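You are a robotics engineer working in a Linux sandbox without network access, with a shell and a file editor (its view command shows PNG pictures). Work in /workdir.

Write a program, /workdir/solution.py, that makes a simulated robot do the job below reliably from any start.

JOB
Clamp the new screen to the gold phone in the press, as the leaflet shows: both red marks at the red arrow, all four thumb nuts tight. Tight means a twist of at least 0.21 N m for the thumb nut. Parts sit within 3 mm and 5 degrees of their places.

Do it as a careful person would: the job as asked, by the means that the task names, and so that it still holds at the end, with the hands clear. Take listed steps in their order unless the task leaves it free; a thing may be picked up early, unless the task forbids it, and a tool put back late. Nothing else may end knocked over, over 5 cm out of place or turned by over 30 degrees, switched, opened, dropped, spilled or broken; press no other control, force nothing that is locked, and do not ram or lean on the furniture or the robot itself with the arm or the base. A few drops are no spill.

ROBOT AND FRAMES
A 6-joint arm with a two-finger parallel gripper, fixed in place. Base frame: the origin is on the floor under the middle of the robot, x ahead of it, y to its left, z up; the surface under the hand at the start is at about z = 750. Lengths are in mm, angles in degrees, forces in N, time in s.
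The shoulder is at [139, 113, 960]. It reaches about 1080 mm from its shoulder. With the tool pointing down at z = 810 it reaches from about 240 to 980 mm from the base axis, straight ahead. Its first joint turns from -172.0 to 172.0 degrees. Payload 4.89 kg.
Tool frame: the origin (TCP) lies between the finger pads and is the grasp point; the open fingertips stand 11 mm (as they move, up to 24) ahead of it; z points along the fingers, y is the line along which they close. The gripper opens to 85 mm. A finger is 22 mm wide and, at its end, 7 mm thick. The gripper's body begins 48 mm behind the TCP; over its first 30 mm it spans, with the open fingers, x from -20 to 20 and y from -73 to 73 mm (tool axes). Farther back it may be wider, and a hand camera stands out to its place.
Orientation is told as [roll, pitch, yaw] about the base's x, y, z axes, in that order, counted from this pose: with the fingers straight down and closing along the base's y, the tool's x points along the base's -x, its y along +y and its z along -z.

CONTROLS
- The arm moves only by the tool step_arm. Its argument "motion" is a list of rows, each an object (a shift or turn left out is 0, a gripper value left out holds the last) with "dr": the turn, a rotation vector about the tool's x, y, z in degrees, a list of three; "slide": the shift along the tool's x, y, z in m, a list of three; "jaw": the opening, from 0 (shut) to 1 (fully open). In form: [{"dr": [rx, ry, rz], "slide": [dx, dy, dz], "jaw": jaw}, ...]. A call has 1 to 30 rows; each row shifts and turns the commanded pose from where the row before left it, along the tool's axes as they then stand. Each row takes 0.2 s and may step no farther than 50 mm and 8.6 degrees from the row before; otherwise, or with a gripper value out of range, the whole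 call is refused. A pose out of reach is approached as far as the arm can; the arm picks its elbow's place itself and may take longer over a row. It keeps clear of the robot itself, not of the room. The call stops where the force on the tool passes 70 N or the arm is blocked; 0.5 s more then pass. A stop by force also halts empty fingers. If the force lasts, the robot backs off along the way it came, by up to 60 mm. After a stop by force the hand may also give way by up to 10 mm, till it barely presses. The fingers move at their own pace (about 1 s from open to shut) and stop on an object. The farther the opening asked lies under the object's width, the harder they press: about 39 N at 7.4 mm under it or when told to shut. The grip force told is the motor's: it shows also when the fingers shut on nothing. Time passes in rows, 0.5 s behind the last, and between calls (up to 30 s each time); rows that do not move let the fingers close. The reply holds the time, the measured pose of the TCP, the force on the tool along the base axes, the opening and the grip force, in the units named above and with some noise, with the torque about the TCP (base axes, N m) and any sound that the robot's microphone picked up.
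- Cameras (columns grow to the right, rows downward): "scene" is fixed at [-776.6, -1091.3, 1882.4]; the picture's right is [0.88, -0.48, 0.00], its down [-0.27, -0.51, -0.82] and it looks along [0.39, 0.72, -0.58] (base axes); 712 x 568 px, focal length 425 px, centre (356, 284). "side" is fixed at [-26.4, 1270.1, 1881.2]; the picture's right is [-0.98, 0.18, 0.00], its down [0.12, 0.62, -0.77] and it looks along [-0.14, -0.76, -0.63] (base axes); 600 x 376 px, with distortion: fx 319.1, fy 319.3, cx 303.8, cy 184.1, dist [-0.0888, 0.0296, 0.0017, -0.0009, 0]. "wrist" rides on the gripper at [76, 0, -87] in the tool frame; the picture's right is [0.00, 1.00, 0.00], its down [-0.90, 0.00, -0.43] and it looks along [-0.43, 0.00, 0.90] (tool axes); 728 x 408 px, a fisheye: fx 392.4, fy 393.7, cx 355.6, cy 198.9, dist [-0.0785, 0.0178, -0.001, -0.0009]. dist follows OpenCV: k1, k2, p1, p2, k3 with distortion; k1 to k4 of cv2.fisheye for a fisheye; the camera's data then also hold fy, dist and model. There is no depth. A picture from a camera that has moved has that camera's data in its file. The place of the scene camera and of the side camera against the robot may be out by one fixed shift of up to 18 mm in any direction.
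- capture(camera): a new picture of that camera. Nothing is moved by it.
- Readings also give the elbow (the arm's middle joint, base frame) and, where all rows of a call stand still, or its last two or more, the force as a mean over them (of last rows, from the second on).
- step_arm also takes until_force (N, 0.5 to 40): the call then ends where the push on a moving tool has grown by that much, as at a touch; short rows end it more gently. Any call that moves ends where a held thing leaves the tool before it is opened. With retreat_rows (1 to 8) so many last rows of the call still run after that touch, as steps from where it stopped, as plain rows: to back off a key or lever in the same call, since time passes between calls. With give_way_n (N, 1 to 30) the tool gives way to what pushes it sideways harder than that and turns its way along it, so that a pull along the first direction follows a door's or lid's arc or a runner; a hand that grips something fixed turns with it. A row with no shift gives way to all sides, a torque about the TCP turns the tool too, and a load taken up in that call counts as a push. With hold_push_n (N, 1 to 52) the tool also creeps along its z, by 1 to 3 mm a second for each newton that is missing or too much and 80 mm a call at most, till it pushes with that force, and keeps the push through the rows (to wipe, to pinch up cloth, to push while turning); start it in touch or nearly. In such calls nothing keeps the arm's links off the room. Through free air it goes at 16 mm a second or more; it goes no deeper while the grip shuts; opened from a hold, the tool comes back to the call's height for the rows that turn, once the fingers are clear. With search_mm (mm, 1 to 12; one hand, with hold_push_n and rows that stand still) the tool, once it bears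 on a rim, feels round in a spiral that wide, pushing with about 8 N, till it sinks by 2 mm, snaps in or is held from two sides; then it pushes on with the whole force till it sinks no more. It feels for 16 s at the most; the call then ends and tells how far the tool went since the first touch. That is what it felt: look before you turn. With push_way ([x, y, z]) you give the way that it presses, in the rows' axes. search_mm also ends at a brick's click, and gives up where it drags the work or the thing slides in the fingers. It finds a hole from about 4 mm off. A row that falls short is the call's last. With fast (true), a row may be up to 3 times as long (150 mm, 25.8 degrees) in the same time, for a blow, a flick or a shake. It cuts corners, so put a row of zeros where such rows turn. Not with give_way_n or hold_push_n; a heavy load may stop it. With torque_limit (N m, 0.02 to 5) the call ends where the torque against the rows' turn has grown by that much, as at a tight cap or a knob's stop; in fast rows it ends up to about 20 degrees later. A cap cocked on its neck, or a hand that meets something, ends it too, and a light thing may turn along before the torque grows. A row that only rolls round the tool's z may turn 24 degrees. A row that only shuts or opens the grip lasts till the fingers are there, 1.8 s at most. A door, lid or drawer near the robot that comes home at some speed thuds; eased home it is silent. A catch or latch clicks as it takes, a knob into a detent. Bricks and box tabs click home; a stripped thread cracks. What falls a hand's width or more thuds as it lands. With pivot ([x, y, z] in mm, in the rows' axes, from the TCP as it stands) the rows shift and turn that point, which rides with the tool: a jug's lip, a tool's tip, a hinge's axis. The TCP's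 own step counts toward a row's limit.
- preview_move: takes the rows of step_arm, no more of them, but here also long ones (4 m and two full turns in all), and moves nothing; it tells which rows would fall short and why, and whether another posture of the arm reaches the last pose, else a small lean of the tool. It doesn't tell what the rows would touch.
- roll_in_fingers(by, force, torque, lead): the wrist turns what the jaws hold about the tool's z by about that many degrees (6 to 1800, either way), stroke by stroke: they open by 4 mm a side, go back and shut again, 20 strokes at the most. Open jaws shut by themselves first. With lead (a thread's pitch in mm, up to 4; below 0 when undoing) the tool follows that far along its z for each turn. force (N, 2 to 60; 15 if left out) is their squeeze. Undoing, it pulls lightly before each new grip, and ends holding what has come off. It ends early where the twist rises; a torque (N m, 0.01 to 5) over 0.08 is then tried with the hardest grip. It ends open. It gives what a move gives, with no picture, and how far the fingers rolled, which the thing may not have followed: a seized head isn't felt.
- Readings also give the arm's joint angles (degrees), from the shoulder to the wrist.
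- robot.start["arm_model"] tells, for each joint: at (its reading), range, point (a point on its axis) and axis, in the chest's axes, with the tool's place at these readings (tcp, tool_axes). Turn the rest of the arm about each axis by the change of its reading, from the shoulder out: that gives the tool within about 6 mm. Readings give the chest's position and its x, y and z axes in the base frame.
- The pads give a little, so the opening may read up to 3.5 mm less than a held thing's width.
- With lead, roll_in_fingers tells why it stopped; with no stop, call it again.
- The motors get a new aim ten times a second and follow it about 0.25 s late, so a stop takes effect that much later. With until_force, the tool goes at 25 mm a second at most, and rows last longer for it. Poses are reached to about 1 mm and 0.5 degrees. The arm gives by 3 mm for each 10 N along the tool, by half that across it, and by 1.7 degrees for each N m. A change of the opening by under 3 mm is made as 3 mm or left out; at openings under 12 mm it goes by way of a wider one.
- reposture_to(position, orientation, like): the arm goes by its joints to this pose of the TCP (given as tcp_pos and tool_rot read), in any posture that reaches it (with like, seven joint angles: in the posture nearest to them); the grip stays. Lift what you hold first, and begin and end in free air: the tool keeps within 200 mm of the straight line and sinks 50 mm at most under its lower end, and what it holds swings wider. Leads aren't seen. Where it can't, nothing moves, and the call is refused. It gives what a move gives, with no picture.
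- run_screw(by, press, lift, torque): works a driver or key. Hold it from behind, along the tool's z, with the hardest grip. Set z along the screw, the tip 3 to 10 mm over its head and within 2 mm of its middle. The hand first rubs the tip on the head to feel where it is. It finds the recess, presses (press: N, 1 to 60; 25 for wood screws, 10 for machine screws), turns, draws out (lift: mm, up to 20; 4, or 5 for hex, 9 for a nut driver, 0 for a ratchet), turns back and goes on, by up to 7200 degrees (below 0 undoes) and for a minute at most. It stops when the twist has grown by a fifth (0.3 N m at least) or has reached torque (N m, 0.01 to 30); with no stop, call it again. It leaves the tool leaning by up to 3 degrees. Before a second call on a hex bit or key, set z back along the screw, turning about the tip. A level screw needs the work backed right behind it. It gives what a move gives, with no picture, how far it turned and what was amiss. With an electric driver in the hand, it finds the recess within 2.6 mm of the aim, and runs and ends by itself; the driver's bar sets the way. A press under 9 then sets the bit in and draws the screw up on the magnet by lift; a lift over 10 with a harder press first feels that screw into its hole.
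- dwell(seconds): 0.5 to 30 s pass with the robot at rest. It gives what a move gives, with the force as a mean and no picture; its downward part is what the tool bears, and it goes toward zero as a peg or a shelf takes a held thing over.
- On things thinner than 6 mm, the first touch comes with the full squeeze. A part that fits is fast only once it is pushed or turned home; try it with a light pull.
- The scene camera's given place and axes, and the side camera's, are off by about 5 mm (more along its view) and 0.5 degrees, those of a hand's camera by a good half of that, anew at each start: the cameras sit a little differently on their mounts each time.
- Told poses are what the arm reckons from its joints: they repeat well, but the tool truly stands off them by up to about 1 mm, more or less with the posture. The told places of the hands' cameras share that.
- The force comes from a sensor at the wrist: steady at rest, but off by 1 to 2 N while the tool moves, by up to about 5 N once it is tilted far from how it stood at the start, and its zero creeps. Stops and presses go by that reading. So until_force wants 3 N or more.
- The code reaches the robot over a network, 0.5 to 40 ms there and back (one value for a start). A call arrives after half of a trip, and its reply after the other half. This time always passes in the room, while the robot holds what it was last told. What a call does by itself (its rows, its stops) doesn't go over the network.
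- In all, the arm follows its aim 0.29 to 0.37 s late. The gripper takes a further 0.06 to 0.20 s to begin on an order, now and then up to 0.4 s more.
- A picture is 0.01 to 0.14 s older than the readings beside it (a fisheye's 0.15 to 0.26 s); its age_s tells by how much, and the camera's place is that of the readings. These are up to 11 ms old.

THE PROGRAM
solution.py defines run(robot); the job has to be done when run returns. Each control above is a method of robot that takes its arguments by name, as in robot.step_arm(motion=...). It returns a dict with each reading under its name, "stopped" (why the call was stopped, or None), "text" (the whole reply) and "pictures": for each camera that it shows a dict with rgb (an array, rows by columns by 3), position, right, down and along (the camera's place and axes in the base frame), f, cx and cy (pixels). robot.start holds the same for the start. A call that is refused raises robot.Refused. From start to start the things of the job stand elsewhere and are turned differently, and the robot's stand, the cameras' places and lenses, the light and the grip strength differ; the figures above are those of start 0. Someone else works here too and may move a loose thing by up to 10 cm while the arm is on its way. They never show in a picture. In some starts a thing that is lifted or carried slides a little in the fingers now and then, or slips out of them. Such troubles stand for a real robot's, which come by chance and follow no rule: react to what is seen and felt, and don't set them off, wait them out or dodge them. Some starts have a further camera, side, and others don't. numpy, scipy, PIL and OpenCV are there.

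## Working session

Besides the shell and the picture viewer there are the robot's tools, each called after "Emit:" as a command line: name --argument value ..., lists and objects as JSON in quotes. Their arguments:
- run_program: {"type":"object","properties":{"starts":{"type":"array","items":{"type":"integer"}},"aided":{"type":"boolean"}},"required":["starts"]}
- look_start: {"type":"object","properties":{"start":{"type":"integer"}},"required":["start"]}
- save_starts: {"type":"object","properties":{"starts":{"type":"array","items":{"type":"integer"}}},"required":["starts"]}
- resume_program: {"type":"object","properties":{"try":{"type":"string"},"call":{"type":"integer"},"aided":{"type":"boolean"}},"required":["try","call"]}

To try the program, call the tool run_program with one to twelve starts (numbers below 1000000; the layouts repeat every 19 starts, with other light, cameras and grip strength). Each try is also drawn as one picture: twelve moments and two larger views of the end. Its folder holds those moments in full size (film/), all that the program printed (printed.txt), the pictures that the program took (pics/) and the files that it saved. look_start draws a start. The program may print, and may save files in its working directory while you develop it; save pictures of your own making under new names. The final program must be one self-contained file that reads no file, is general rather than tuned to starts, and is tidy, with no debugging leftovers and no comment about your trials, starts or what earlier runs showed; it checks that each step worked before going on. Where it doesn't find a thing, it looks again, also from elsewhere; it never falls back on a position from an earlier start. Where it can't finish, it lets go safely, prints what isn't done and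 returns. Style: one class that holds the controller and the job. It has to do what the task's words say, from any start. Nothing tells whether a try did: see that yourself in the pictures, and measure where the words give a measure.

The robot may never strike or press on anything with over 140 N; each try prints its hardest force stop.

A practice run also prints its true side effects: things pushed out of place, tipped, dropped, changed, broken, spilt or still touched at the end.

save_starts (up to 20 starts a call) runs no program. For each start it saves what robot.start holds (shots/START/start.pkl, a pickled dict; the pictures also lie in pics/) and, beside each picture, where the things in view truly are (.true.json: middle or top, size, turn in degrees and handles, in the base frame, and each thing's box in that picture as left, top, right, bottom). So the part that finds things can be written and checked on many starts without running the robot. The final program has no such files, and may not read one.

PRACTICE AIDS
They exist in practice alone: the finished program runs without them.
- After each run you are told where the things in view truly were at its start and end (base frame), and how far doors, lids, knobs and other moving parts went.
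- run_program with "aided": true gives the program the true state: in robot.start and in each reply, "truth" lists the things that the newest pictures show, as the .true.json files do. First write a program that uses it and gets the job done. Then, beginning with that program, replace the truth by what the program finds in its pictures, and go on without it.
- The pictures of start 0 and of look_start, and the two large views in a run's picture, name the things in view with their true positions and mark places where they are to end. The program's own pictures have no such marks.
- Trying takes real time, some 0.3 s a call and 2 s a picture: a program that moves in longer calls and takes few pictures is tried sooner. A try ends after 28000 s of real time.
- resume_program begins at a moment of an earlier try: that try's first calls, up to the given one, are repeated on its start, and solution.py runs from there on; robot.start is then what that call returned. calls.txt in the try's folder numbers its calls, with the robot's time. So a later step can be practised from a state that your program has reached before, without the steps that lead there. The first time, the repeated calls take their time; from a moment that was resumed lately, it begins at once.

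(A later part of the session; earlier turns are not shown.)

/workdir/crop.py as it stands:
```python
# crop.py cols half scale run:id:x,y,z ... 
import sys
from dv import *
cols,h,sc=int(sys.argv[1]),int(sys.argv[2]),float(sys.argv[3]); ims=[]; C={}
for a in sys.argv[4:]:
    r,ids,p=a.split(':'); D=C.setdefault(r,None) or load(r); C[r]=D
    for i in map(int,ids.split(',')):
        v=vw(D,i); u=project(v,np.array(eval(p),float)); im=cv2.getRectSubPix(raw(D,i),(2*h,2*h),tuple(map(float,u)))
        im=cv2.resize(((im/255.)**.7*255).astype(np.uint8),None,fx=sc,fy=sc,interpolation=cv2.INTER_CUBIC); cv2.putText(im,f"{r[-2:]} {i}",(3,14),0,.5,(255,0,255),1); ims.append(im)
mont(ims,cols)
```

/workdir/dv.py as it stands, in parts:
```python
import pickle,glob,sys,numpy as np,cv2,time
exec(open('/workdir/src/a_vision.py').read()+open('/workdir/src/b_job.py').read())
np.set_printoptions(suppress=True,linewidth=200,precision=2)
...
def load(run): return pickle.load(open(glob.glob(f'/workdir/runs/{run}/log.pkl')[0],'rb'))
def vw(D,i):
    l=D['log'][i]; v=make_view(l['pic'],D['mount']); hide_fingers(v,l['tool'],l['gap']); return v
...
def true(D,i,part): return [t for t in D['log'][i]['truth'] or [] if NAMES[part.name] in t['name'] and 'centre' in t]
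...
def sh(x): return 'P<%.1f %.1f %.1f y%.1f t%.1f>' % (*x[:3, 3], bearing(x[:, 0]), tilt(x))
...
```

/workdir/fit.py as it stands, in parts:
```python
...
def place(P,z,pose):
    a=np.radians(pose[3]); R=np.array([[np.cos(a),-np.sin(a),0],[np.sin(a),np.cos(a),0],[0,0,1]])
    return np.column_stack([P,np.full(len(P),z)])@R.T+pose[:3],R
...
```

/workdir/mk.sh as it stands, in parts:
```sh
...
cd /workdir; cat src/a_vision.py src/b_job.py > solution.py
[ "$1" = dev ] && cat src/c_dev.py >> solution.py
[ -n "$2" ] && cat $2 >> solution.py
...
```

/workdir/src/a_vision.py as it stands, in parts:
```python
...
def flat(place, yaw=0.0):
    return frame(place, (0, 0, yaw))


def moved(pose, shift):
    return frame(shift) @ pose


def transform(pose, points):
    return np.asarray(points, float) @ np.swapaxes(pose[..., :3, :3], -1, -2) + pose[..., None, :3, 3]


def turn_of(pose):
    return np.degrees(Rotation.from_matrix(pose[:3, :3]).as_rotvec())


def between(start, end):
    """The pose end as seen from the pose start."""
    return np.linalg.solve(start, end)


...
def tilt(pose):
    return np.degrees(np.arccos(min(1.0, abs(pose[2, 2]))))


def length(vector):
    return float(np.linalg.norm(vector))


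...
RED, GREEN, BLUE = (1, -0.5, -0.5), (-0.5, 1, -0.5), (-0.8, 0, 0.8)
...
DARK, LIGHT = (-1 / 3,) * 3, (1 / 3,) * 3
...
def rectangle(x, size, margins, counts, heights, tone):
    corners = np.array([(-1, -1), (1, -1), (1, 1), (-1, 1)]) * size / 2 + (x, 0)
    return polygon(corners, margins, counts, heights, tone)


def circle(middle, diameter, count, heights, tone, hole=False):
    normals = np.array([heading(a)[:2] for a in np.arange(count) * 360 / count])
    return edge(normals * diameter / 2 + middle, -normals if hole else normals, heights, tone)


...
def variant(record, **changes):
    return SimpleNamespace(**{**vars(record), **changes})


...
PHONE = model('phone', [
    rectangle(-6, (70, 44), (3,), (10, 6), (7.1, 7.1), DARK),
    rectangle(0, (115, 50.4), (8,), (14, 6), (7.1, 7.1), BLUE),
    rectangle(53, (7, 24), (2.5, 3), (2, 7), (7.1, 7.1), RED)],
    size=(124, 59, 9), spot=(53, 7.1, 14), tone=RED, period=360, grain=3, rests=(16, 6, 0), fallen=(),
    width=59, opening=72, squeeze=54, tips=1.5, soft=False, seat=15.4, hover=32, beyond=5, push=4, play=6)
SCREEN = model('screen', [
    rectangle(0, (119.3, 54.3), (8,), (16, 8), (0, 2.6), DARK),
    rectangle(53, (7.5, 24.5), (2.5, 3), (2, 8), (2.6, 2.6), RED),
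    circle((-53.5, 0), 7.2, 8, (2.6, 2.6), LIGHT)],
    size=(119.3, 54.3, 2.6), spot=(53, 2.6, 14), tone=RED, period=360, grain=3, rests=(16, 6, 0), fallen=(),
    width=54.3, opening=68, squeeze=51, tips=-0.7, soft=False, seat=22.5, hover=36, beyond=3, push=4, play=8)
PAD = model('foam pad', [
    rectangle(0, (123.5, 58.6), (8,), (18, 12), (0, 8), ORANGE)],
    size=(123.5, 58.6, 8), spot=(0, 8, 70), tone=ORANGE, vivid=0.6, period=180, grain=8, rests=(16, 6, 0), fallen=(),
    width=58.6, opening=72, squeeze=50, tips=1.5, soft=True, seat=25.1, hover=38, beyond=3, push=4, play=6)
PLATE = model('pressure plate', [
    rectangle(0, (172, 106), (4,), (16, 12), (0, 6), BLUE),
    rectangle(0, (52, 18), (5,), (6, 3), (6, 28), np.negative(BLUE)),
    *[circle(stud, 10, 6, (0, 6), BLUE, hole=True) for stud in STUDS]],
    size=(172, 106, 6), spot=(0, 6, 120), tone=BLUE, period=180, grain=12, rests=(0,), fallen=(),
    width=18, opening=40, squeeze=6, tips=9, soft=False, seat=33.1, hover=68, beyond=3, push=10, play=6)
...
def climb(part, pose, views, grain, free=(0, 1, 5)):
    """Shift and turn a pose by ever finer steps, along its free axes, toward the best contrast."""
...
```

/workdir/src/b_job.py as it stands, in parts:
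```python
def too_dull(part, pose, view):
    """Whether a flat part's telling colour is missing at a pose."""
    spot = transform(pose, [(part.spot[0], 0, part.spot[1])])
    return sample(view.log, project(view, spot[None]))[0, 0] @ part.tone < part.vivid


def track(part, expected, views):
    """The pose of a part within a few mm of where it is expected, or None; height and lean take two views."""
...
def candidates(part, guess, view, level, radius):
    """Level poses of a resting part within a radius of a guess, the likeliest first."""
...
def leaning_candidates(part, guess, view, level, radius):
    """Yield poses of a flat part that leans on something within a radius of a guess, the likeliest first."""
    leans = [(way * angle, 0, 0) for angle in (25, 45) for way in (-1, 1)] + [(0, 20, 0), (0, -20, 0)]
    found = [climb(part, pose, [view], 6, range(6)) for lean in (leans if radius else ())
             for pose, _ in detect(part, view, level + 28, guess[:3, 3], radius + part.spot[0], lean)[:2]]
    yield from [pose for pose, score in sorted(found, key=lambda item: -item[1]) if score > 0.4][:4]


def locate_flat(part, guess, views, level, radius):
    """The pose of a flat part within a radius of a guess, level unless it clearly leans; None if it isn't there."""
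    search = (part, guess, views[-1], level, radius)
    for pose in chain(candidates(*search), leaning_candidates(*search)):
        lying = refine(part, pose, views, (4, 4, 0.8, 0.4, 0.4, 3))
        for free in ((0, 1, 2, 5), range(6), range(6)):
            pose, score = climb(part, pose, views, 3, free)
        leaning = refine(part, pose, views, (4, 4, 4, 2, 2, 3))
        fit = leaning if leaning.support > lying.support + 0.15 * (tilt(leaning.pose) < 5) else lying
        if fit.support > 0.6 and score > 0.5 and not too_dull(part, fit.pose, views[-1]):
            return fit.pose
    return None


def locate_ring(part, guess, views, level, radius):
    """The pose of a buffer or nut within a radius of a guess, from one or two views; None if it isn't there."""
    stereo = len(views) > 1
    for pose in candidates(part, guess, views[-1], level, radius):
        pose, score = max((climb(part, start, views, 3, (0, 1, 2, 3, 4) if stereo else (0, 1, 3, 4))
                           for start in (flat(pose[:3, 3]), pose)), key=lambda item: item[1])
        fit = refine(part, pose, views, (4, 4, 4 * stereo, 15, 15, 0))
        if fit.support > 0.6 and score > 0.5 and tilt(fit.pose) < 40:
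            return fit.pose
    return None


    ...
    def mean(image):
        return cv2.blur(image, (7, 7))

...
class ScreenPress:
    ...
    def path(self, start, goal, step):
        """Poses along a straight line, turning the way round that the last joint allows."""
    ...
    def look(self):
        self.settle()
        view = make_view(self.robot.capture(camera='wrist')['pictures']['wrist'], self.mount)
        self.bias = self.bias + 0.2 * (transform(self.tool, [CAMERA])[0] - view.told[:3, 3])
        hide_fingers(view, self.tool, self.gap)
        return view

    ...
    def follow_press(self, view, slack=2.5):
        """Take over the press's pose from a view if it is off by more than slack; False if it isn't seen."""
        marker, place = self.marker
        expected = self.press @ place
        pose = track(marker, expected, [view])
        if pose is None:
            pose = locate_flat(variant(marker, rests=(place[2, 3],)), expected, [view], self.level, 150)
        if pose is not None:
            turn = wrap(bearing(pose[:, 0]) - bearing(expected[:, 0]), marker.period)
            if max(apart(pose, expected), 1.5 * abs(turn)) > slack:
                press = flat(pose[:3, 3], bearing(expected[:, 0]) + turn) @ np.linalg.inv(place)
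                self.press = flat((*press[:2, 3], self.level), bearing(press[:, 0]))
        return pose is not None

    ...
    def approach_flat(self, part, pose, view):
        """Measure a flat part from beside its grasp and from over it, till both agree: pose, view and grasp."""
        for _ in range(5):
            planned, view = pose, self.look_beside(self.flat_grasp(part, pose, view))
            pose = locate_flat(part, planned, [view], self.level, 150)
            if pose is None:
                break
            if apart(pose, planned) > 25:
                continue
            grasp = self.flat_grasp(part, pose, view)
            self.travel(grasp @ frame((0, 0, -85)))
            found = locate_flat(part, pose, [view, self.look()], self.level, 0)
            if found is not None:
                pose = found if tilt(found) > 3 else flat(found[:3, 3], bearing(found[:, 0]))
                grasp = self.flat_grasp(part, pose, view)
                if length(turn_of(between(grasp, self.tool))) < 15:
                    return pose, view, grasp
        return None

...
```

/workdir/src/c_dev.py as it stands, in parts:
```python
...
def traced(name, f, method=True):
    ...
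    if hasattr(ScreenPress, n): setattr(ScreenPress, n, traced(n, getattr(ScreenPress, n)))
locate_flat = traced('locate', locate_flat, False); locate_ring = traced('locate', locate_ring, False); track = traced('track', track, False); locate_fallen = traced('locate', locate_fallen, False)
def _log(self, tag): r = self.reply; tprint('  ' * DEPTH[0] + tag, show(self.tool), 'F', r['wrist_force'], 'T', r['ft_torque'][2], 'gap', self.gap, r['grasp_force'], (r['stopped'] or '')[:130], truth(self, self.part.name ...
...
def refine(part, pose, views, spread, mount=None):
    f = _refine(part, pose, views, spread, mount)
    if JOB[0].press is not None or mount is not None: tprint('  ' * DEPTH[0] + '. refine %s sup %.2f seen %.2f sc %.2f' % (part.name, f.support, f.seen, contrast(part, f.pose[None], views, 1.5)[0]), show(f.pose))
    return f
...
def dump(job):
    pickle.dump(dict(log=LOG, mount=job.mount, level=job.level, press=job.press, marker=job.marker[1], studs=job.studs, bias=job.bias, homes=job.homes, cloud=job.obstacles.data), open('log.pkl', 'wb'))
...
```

View /workdir/v/a.png

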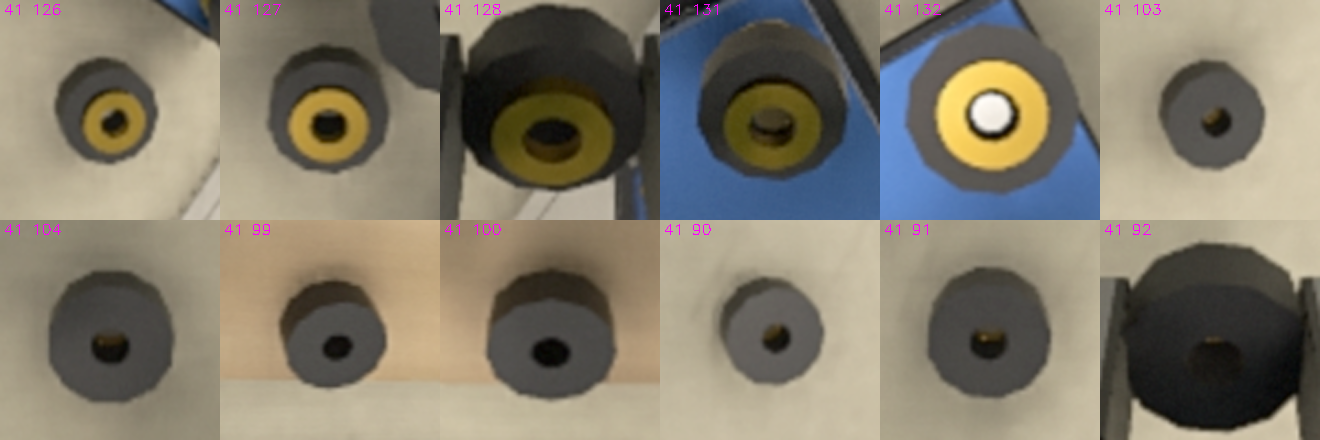

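```bash
cd /workdir; cat > t20.py <<'E'
# stereo locate_flat test on logged pairs
from dv import *
import re,os
PARTS={'phone':PHONE,'screen':SCREEN,'foam pad':PAD,'pressure plate':PLATE}
if not os.path.exists('pairs.pkl') or 'new' in sys.argv:
    out=[]
    for d in sorted(glob.glob('runs/03[6-9]_*')+glob.glob('runs/0[4-9][0-9]_*')):
        if not os.path.exists(d+'/log.pkl'): continue
        D=None; last=[]; k=0
        for l in open(d+'/trace.txt'):
            l=l.strip(); m=re.match(r'> fetch \((.*?) \(',l)
            if m: name=m[1]; k=0
            if l.startswith('locate'): last.append(int(l.split('#')[-1]))
            m=re.match(r'approach_flat +-> \(P<(\S+) (\S+) (\S+) y(\S+) .* view(\d+)',l)
            if m and k<2:
                k+=1; D=D or load(d[5:]); i,j=int(m[5]),last[-1]; T=true(D,j,PARTS[name])
                if T: out.append((d[5:],name,i,j,[float(x) for x in m.groups()[:4]],T[0],{'mount':D['mount'],'level':D['level'],'log':{i:D['log'][i],j:D['log'][j]}}))
    pickle.dump(out,open('pairs.pkl','wb'))
E=[]; t0=time.time()
for r,name,i,j,g,T,D in pickle.load(open('pairs.pkl','rb')):
    part=PARTS[name]; a,b=vw(D,i),vw(D,j); guess=flat(g[:3],g[3])
    p=locate_flat(part,guess,[a],D['level'],150)
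    q=None if p is None else locate_flat(part,p,[a,b],D['level'],0)
    if q is None: print(r,name,i,'NONE',p is None); continue
    c=transform(q,[(0,0,(28 if part is PLATE else part.size[2])/2)])[0]; e=c-T['centre']; e[2]-=D['level']-750; et=tilt(q)-T['tilt']; E.append((*e,et))
    if length(e[:2])>2.5 or abs(e[2])>1.8 or abs(et)>2: print(r,name,i,j,'err',e,'tilt %.1f/%d'%(tilt(q),T['tilt']),sh(p),sh(q))
E=np.array(E); print(len(E),'mean',E.mean(0),'sd',E.std(0),'t %.1f'%((time.time()-t0)/len(E)))
E
python t20.py new
```

```text
036_start0 screen 30 31 err [ 4.44  1.25 -4.74] tilt 1.3/0 P<554.4 84.5 760.1 y4.7 t0.7> P<553.4 83.3 761.7 y4.9 t1.3>
036_start15 phone 24 25 err [-2.58  0.38  1.13] tilt 0.1/0 P<626.4 -63.8 764.2 y9.7 t0.1> P<626.4 -63.6 764.9 y9.7 t0.1>
036_start9 screen 30 31 err [-0.68  2.44 -2.74] tilt 1.4/0 P<115.5 468.7 760.8 y88.1 t0.6> P<114.3 468.4 762.5 y87.9 t1.4>
036_start9 screen 38 39 err [ 0.56  5.94 -2.36] tilt 1.1/6 P<186.1 531.5 765.6 y83.8 t0.7> P<185.6 531.0 765.9 y84.0 t1.1>
044_start38 screen 25 26 err [ 3.62  1.69 -4.01] tilt 0.5/0 P<554.3 85.8 758.5 y4.8 t0.2> P<552.6 83.7 762.7 y4.8 t0.5>
044_start39 screen 26 27 err [ 0.69 -0.48 -2.47] tilt 1.1/0 P<460.1 -26.3 761.3 y2.2 t0.8> P<459.7 -25.5 762.8 y2.1 t1.1>
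044_start40 screen 51 52 err [ 0.07 -0.27 -0.6 ] tilt 16.2/14 P<483.4 9.5 754.2 y60.8 t16.4> P<482.8 9.9 755.7 y61.2 t16.2>
044_start41 screen 25 26 err [ 3.02  0.1  -2.65] tilt 1.2/0 P<531.8 -104.7 760.7 y7.0 t0.7> P<531.0 -103.9 762.5 y6.8 t1.2>
044_start45 screen 25 26 err [ 3.68  0.39 -6.  ] tilt 0.7/0 P<521.0 -2.4 757.5 y-7.0 t0.6> P<519.7 -3.6 759.8 y-7.1 t0.7>
044_start47 screen 26 27 err [ 0.78  5.88 -7.11] tilt 1.3/0 P<117.4 472.8 757.1 y88.2 t1.0> P<115.8 471.9 759.1 y88.2 t1.3>
044_start47 screen 47 48 err [ 1.    4.74 -5.53] tilt 1.0/0 P<118.1 476.7 759.4 y88.2 t0.6> P<117.0 476.7 760.7 y88.0 t1.0>
044_start47 screen 68 69 err [ 0.42  4.78 -4.77] tilt 1.2/0 P<117.8 477.1 759.9 y88.3 t0.4> P<116.4 476.7 761.4 y87.9 t1.2>
044_start47 screen 88 89 err [ 1.58  5.28 -6.24] tilt 1.0/0 P<118.7 476.5 759.0 y88.1 t0.8> P<117.6 476.3 760.0 y88.1 t1.0>
044_start47 screen 108 109 err [ 1.58  5.47 -6.77] tilt 1.1/0 P<119.3 477.3 757.4 y88.4 t0.5> P<117.6 476.5 759.4 y88.3 t1.1>
97 mean [ 0.19  0.33 -0.44  0.39] sd [1.13 1.43 1.78 0.79] t 0.9
```

```bash
cd /workdir; python crop.py 4 130 1.25 044_start38:25,26:549,83,767 044_start45:25,26:516,-4,767 044_start41:25,26:528,-104,767 044_start39:26,27:459,-25,767
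```

```text
(no output)
```

View /workdir/v/a.png

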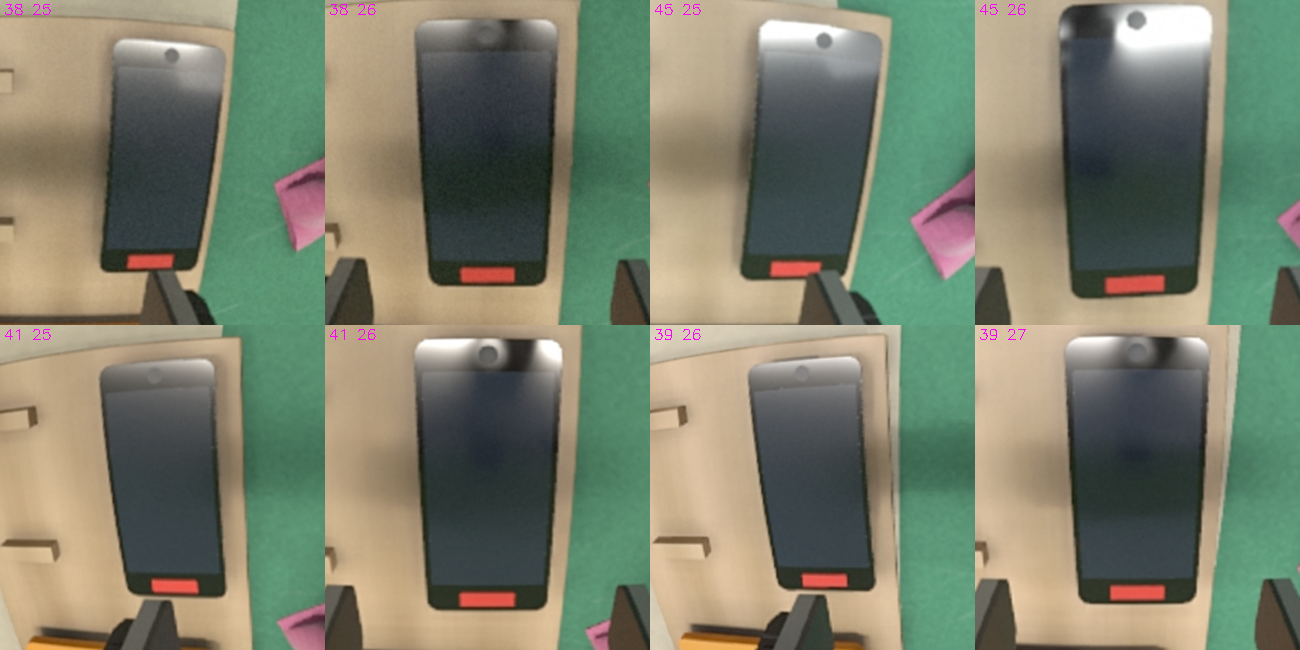

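```bash
cd /workdir; cat > t21.py <<'E'
from dv import *
PARTS={'phone':PHONE,'screen':SCREEN,'foam pad':PAD,'pressure plate':PLATE}
def scr(tone,both=False):
    o=[rectangle(0,(119.3,54.3),(8,),(16,8),(0,2.6),tone),rectangle(53,(7.5,24.5),(2.5,3),(2,8),(2.6,2.6),RED)]
    if both: o.append(rectangle(0,(119.3,54.3),(8,),(16,8),(0,2.6),DARK))
    return variant(SCREEN,outline=np.vstack(o))
def loc(part, guess, views, level, radius):
    stereo=len(views)>1
    if stereo:
        ray = (guess - views[0].pose)[:3, 3]
        starts=[guess]+[moved(guess, ray*(level+rest-guess[2,3])/ray[2]) for rest in part.rests]
        starts=[climb(part,s,views,3,(0,1,2,5))[0] for s in starts]
    else: starts=candidates(part,guess,views[-1],level,radius)
    best=None
    for pose in starts:
        lying = refine(part, pose, views, (4, 4, 4 if stereo else 0.8, 0.4, 0.4, 3))
        for free in ((0, 1, 2, 5), range(6), range(6)):
            pose, score = climb(part, pose, views, 3, free)
        leaning = refine(part, pose, views, (4, 4, 4, 2, 2, 3))
        fit = leaning if leaning.support > lying.support + 0.15 * (tilt(leaning.pose) < 5) else lying
        if fit.support > 0.6 and score > 0.5 and not too_dull(part, fit.pose, views[-1]):
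            if not stereo: return fit
            if best is None or fit.support>best.support: best=fit
    return best
P=[p for p in pickle.load(open('pairs.pkl','rb')) if p[1]=='screen']
for label,part in (('old',SCREEN),('blue',scr(BLUE)),('mix',scr((-0.9,-0.15,0.6))),('both',scr(BLUE,True))):
    E=[]; bad=[]
    for r,name,i,j,g,T,D in P:
        a,b=vw(D,i),vw(D,j); guess=flat(g[:3],g[3])
        p=loc(part,guess,[a],D['level'],150)
        q=p and loc(part,p.pose,[a,b],D['level'],0)
        if q is None: bad.append(f'{r}:{i} NONE{1+(p is not None)}'); continue
        c=transform(q.pose,[(0,0,1.3)])[0]; e=c-T['centre']; e[2]-=D['level']-750; et=tilt(q.pose)-T['tilt']; E.append((*e,et,q.support))
        if length(e[:2])>2.5 or abs(e[2])>1.8 or abs(et)>2.5: bad.append(f"{r}:{i} {e.round(1)} t{tilt(q.pose):.0f}/{T['tilt']}")
    E=np.array(E); print(label,len(E),'mean',E.mean(0),'sd',E.std(0)); print('   ',bad)
E
python t21.py
```

```text
old 38 mean [ 0.29  0.39 -0.86  0.56  0.86] sd [0.98 1.15 0.84 0.87 0.09]
    ['036_start9:30 [-0.7  2.4 -2.5] t1/0', '036_start9:38 [ 0.2  4.2 -1.8] t3/6', '044_start38:25 [ 3.2  1.4 -2.7] t1/0', '044_start39:26 [ 0.6 -0.5 -2.2] t1/0', '044_start41:25 [ 2.9  0.1 -2.3] t1/0', '044_start47:47 [ 0.2  2.2 -2. ] t1/0', '044_start47:88 [ 0.6  2.6 -2.3] t1/0']
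blue 32 mean [ 16.85 -41.91   0.76  -2.41   0.89] sd [46.15 71.    4.01  5.69  0.07]
    ['036_start0:36 [  35.7 -172.6    2.4] t5/17', '036_start0:38 NONE1', '036_start15:37 NONE2', '036_start15:39 NONE2', '036_start16:40 [-125.1  -47.4    2. ] t6/16', '036_start2:38 NONE2', '036_start2:52 [  88.  -143.     8.2] t6/9', '036_start5:40 [ 0.6  0.6 -0.1] t3/0', '036_start5:46 [-0.4 -0.6 -7.3] t1/12', '036_start5:48 [ 0.2 -1.6 -8. ] t8/7', '036_start9:36 [155.7  51.8  -6. ] t5/7', '036_start9:38 NONE2', '038_start0:2 [  35.9 -173.2    1.7] t5/17', '040_start0:2 [  35.8 -172.6    2.1] t5/17', '040_start0:4 [  34.4 -170.6    3.1] t5/14', '042_start0:2 [  36.1 -173.2    1.5] t5/17', '042_start0:4 [  35.4 -170.7    3.1] t5/15', '044_start40:49 [102.3 -81.8  15.1] t7/14', '044_start40:51 [107.5 -87.2   6.6] t5/14', '044_start47:47 [-0.   0.6 -0.1] t4/0', '044_start47:68 NONE1', '044_start47:88 [0.2 0.2 0.3] t5/0', '044_start47:108 [-0.  -0.   0.7] t4/0']
mix 38 mean [-0.15  0.18 -0.25  0.67  0.92] sd [0.82 0.93 0.86 0.65 0.07]
    ['044_start39:26 [-3.1  0.   1.7] t1/0', '044_start40:51 [ 0.1 -0.3 -0.8] t17/14', '044_start47:47 [ 0.2  2.4 -2.3] t1/0', '044_start47:68 [-0.2  2.6 -2.2] t0/0', '044_start47:88 [ 0.5  2.1 -2. ] t1/0']
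both 37 mean [-0.01  0.16 -0.36  0.72  0.91] sd [0.89 0.77 0.72 0.57 0.06]
    ['036_start2:52 NONE1', '044_start38:25 [ 3.2  1.4 -2.6] t1/0', '044_start47:68 [-0.2  2.3 -2.1] t0/0']
```

```bash
cd /workdir; python - <<'E'
s=open('t21.py').read()
s=s[:s.index("for label,part in")]
s+='''
import dv
src=open('src/a_vision.py').read(); src=src[src.index('def find_edges'):src.index('def refine')].replace('(drop[rows, top] > 4)','(drop[rows, top] > getattr(part,"faint",4))')
exec(src,dv.__dict__)
def noend(tone):
    o=scr(tone).outline; return variant(SCREEN,outline=o[~((o[:,0]<-59)&(o[:,2]<-.9))])
MIX=(-0.9,-0.15,0.6); M2=(-0.6,-0.25,0.15)
for label,part in (('faint15',variant(scr(DARK),faint=15)),('faint25',variant(scr(DARK),faint=25)),('noend',noend(DARK)),('noend15',variant(noend(DARK),faint=15)),('mix15',variant(scr(MIX),faint=12)),('mixnoend',noend(MIX))):
'''+open('t21.py').read().split("('both',scr(BLUE,True))):\n")[1]
open('t22.py','w').write(s)
E
python t22.py
```

```text
faint15 38 mean [ 0.25  0.47 -0.8   0.6   0.89] sd [1.11 1.34 1.19 1.12 0.07]
    ['036_start0:30 [ 4.5  0.9 -3.2] t3/0', '036_start9:30 [-0.7  2.3 -2.3] t1/0', '036_start9:38 [-0.1  3.6 -0.1] t2/6', '044_start38:25 [ 3.2  1.4 -2.7] t1/0', '044_start39:26 [ 0.7 -0.5 -2.4] t1/0', '044_start47:47 [ 0.7  4.4 -4.4] t2/0', '044_start47:68 [ 0.3  4.6 -4.3] t1/0']
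faint25 38 mean [ 0.    0.3  -0.45  0.39  0.85] sd [0.72 0.99 0.6  1.01 0.07]
    ['036_start9:30 [-0.8  2.3 -2.3] t1/0', '036_start9:38 [-0.1  3.7 -0.2] t2/6', '044_start47:47 [ 0.1  2.2 -2.1] t0/0']
noend 38 mean [ 0.05  0.15 -0.33  0.63  0.95] sd [0.75 0.69 0.7  1.52 0.04]
    ['036_start5:48 [-1.3  0.5  2.7] t15/7', '044_start40:51 [ 0.1 -0.2  0.4] t17/14']
noend15 38 mean [ 0.06  0.16 -0.35  0.63  0.95] sd [0.75 0.67 0.69 1.52 0.05]
    ['036_start5:48 [-1.3  0.5  2.8] t15/7', '044_start40:51 [ 0.1 -0.2  0.4] t17/14']
mix15 38 mean [-0.09  0.   -0.16  0.8   0.91] sd [0.87 0.86 0.87 0.9  0.07]
    ['036_start9:30 [-1.7 -2.   1.8] t1/0', '044_start39:26 [-3.1  0.   1.7] t1/0', '044_start40:51 [ 0.1 -0.3 -0.8] t17/14', '044_start47:47 [ 0.2  2.4 -2.3] t0/0', '044_start47:88 [ 0.5  2.1 -2. ] t0/0', '044_start47:108 [-0.2 -1.2  1.9] t5/0']
mixnoend 38 mean [ 0.18  0.23 -0.55  0.63  0.95] sd [0.75 0.8  0.66 0.96 0.04]
    ['044_start40:49 [ 0.3 -0.3 -0.3] t17/14', '044_start40:51 [ 0.  -0.2  0.8] t18/14', '044_start47:47 [ 0.1  1.9 -1.9] t0/0', '044_start47:68 [-0.2  2.3 -2. ] t0/0']
```

```bash
cd /workdir; python - <<'E'
a=open('src/a_vision.py').read(); b=open('src/b_job.py').read()
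def rep(s,old,new):
    assert s.count(old)==1,(s.count(old),old)
    return s.replace(old,new)
a=rep(a,'''    rectangle(0, (119.3, 54.3), (8,), (16, 8), (0, 2.6), DARK),
    rectangle(53, (7.5, 24.5), (2.5, 3), (2, 8), (2.6, 2.6), RED),
    circle((-53.5, 0), 7.2, 8, (2.6, 2.6), LIGHT)],
''','''    rectangle(0, (119.3, 54.3), (8,), (16, 8), (0, 2.6), DARK)[:-8],  # glare may blur the unmarked end
    rectangle(53, (7.5, 24.5), (2.5, 3), (2, 8), (2.6, 2.6), RED)],
''')
b=rep(b,b[b.index("def locate_flat("):b.index("def locate_ring(")],'''def measure_flat(part, pose, views):
    """The fit of a flat part near a pose, level unless it clearly leans; None if it isn't there."""
    lying = refine(part, pose, views, (4, 4, 4 if len(views) > 1 else 0.8, 0.4, 0.4, 3))
    for free in ((0, 1, 2, 5), range(6), range(6)):
        pose, score = climb(part, pose, views, 3, free)
    leaning = refine(part, pose, views, (4, 4, 4, 2, 2, 3))
    fit = leaning if leaning.support > lying.support + 0.15 * (tilt(leaning.pose) < 5) else lying
    return fit if fit.support > 0.6 and score > 0.5 and not too_dull(part, fit.pose, views[-1]) else None


def locate_flat(part, guess, view, level, radius):
    """The pose of a flat part within a radius of a guess; None if it isn't there."""
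    search = (part, guess, view, level, radius)
    fits = (measure_flat(part, pose, [view]) for pose in chain(candidates(*search), leaning_candidates(*search)))
    return next((fit.pose for fit in fits if fit), None)


def range_flat(part, pose, views, level):
    """The pose of a flat part from two views, where the first alone has left its height in doubt; or None."""
    sight = (pose - views[0].pose)[:3, 3]
    starts = [pose] + [moved(pose, sight * (level + rest - pose[2, 3]) / sight[2]) for rest in part.rests]
    fits = [fit for fit in (measure_flat(part, climb(part, start, views, 3, (0, 1, 2, 5))[0], views)
                            for start in starts) if fit]
    return max(fits, key=lambda fit: fit.support).pose if fits else None


''')
b=rep(b,"for lean in (leans if radius else ())","for lean in leans")
b=rep(b,"locate_flat(variant(marker, rests=(place[2, 3],)), expected, [view], self.level, 150)","locate_flat(variant(marker, rests=(place[2, 3],)), expected, view, self.level, 150)")
b=rep(b,"locate_flat(part, planned, [view], self.level, 150)","locate_flat(part, planned, view, self.level, 150)")
b=rep(b,"locate_flat(part, pose, [view, self.look()], self.level, 0)","range_flat(part, pose, [view, self.look()], self.level)")
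open('src/a_vision.py','w').write(a); open('src/b_job.py','w').write(b)
c=open('src/c_dev.py').read()
c=rep(c,"locate_ring = traced(","range_flat = traced('locate', range_flat, False); locate_ring = traced(")
open('src/c_dev.py','w').write(c)
t=open('t20.py').read()
t=t.replace("locate_flat(part,guess,[a],","locate_flat(part,guess,a,").replace("locate_flat(part,p,[a,b],D['level'],0)","range_flat(part,p,[a,b],D['level'])")
t=t.replace("E.append((*e,et))","E.append((*e,et)); RN=globals().get('RN',0)+(part is SCREEN and (b.pose[:3,3]-q[:3,3])@q[:3,0]>0)").replace("print(len(E),","print(RN,len(E),")
open('t20.py','w').write(t)
E
python t20.py
cat > t23.py <<'E'
# seat check and in-hand check replay
from dv import *
import re
PARTS={'phone':PHONE,'screen':SCREEN,'foam pad':PAD,'pressure plate':PLATE}
R={}
for d in sorted(glob.glob('runs/'+sys.argv[1]+'_*')):
    D=load(d[5:])
    for l in open(d+'/trace.txt'):
        m=re.match(r'\s*track \((.*?) P<(\S+) (\S+) (\S+) y(\S+) t\S+> \(view(\d+) view(\d+)\)',l)
        if m:
            part=PARTS[m[1]]; place=flat([float(x) for x in m.groups()[1:4]],float(m[5])); i,j=int(m[6]),int(m[7])
            p=track(part,place,[vw(D,i),vw(D,j)]); T=true(D,j,part)
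            if p is None: print(d,m[1],'NONE',T and T[0]['centre']); continue
            e=between(place,p); R.setdefault(m[1],[]).append((*e[:3,3],length(e[:3,3]),length(turn_of(e))))
            if length(e[:3,3])>1.8 or length(turn_of(e))>2: print(d,m[1],j,e[:3,3],turn_of(e),T and T[0]['centre'])
for k,v in R.items(): v=np.array(v); print(k,len(v),'mean',v.mean(0),'sd',v.std(0),'max',abs(v).max(0))
E
python t23.py 044
```

```text
036_start15 phone 24 25 err [-2.61  0.39  1.26] tilt 0.2/0 P<626.4 -63.8 764.2 y9.7 t0.1> P<626.4 -63.6 765.0 y9.7 t0.2>
036_start5 screen 48 49 err [-1.31  0.52  2.73] tilt 14.9/7 P<573.1 -68.7 765.9 y-150.0 t15.0> P<572.9 -68.7 766.6 y-150.0 t14.9>
044_start40 screen 49 50 err [ 0.31 -0.33 -0.26] tilt 16.5/14 P<487.9 4.4 734.2 y61.5 t7.9> P<483.0 9.8 756.1 y61.2 t16.5>
044_start40 screen 51 52 err [ 0.07 -0.22  0.43] tilt 17.3/14 P<488.1 6.5 735.5 y61.5 t8.7> P<482.7 10.0 756.7 y61.3 t17.3>
5 97 mean [-0.03  0.04  0.14  0.42] sd [0.86 0.61 0.71 1.01] t 2.2
runs/044_start40 screen NONE [483.0, 10.0, 758.0]
runs/044_start40 screen 64 [1.33 0.08 1.59] [ 0.94 -0.23 -0.29] [585.0, -72.0, 774.0]
runs/044_start46 foam pad 39 [-0.17 -0.64  2.71] [0.11 2.02 0.09] [479.0, -233.0, 780.0]
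phone 10 mean [-0.14 -0.16  0.86  1.02  0.21] sd [0.29 0.37 0.35 0.31 0.08] max [0.72 0.67 1.44 1.47 0.33]
screen 9 mean [ 0.31 -0.01  0.88  1.13  0.7 ] sd [0.65 0.19 0.4  0.46 0.23] max [1.33 0.29 1.59 2.08 1.1 ]
foam pad 10 mean [ 0.17 -0.26  0.14  1.11  0.57] sd [0.65 0.29 1.04 0.69 0.53] max [1.56 0.64 2.71 2.79 2.02]
pressure plate 9 mean [0.38 0.01 0.15 0.89 0.25] sd [0.7  0.33 0.33 0.3  0.1 ] max [1.44 0.47 0.61 1.48 0.36]
```

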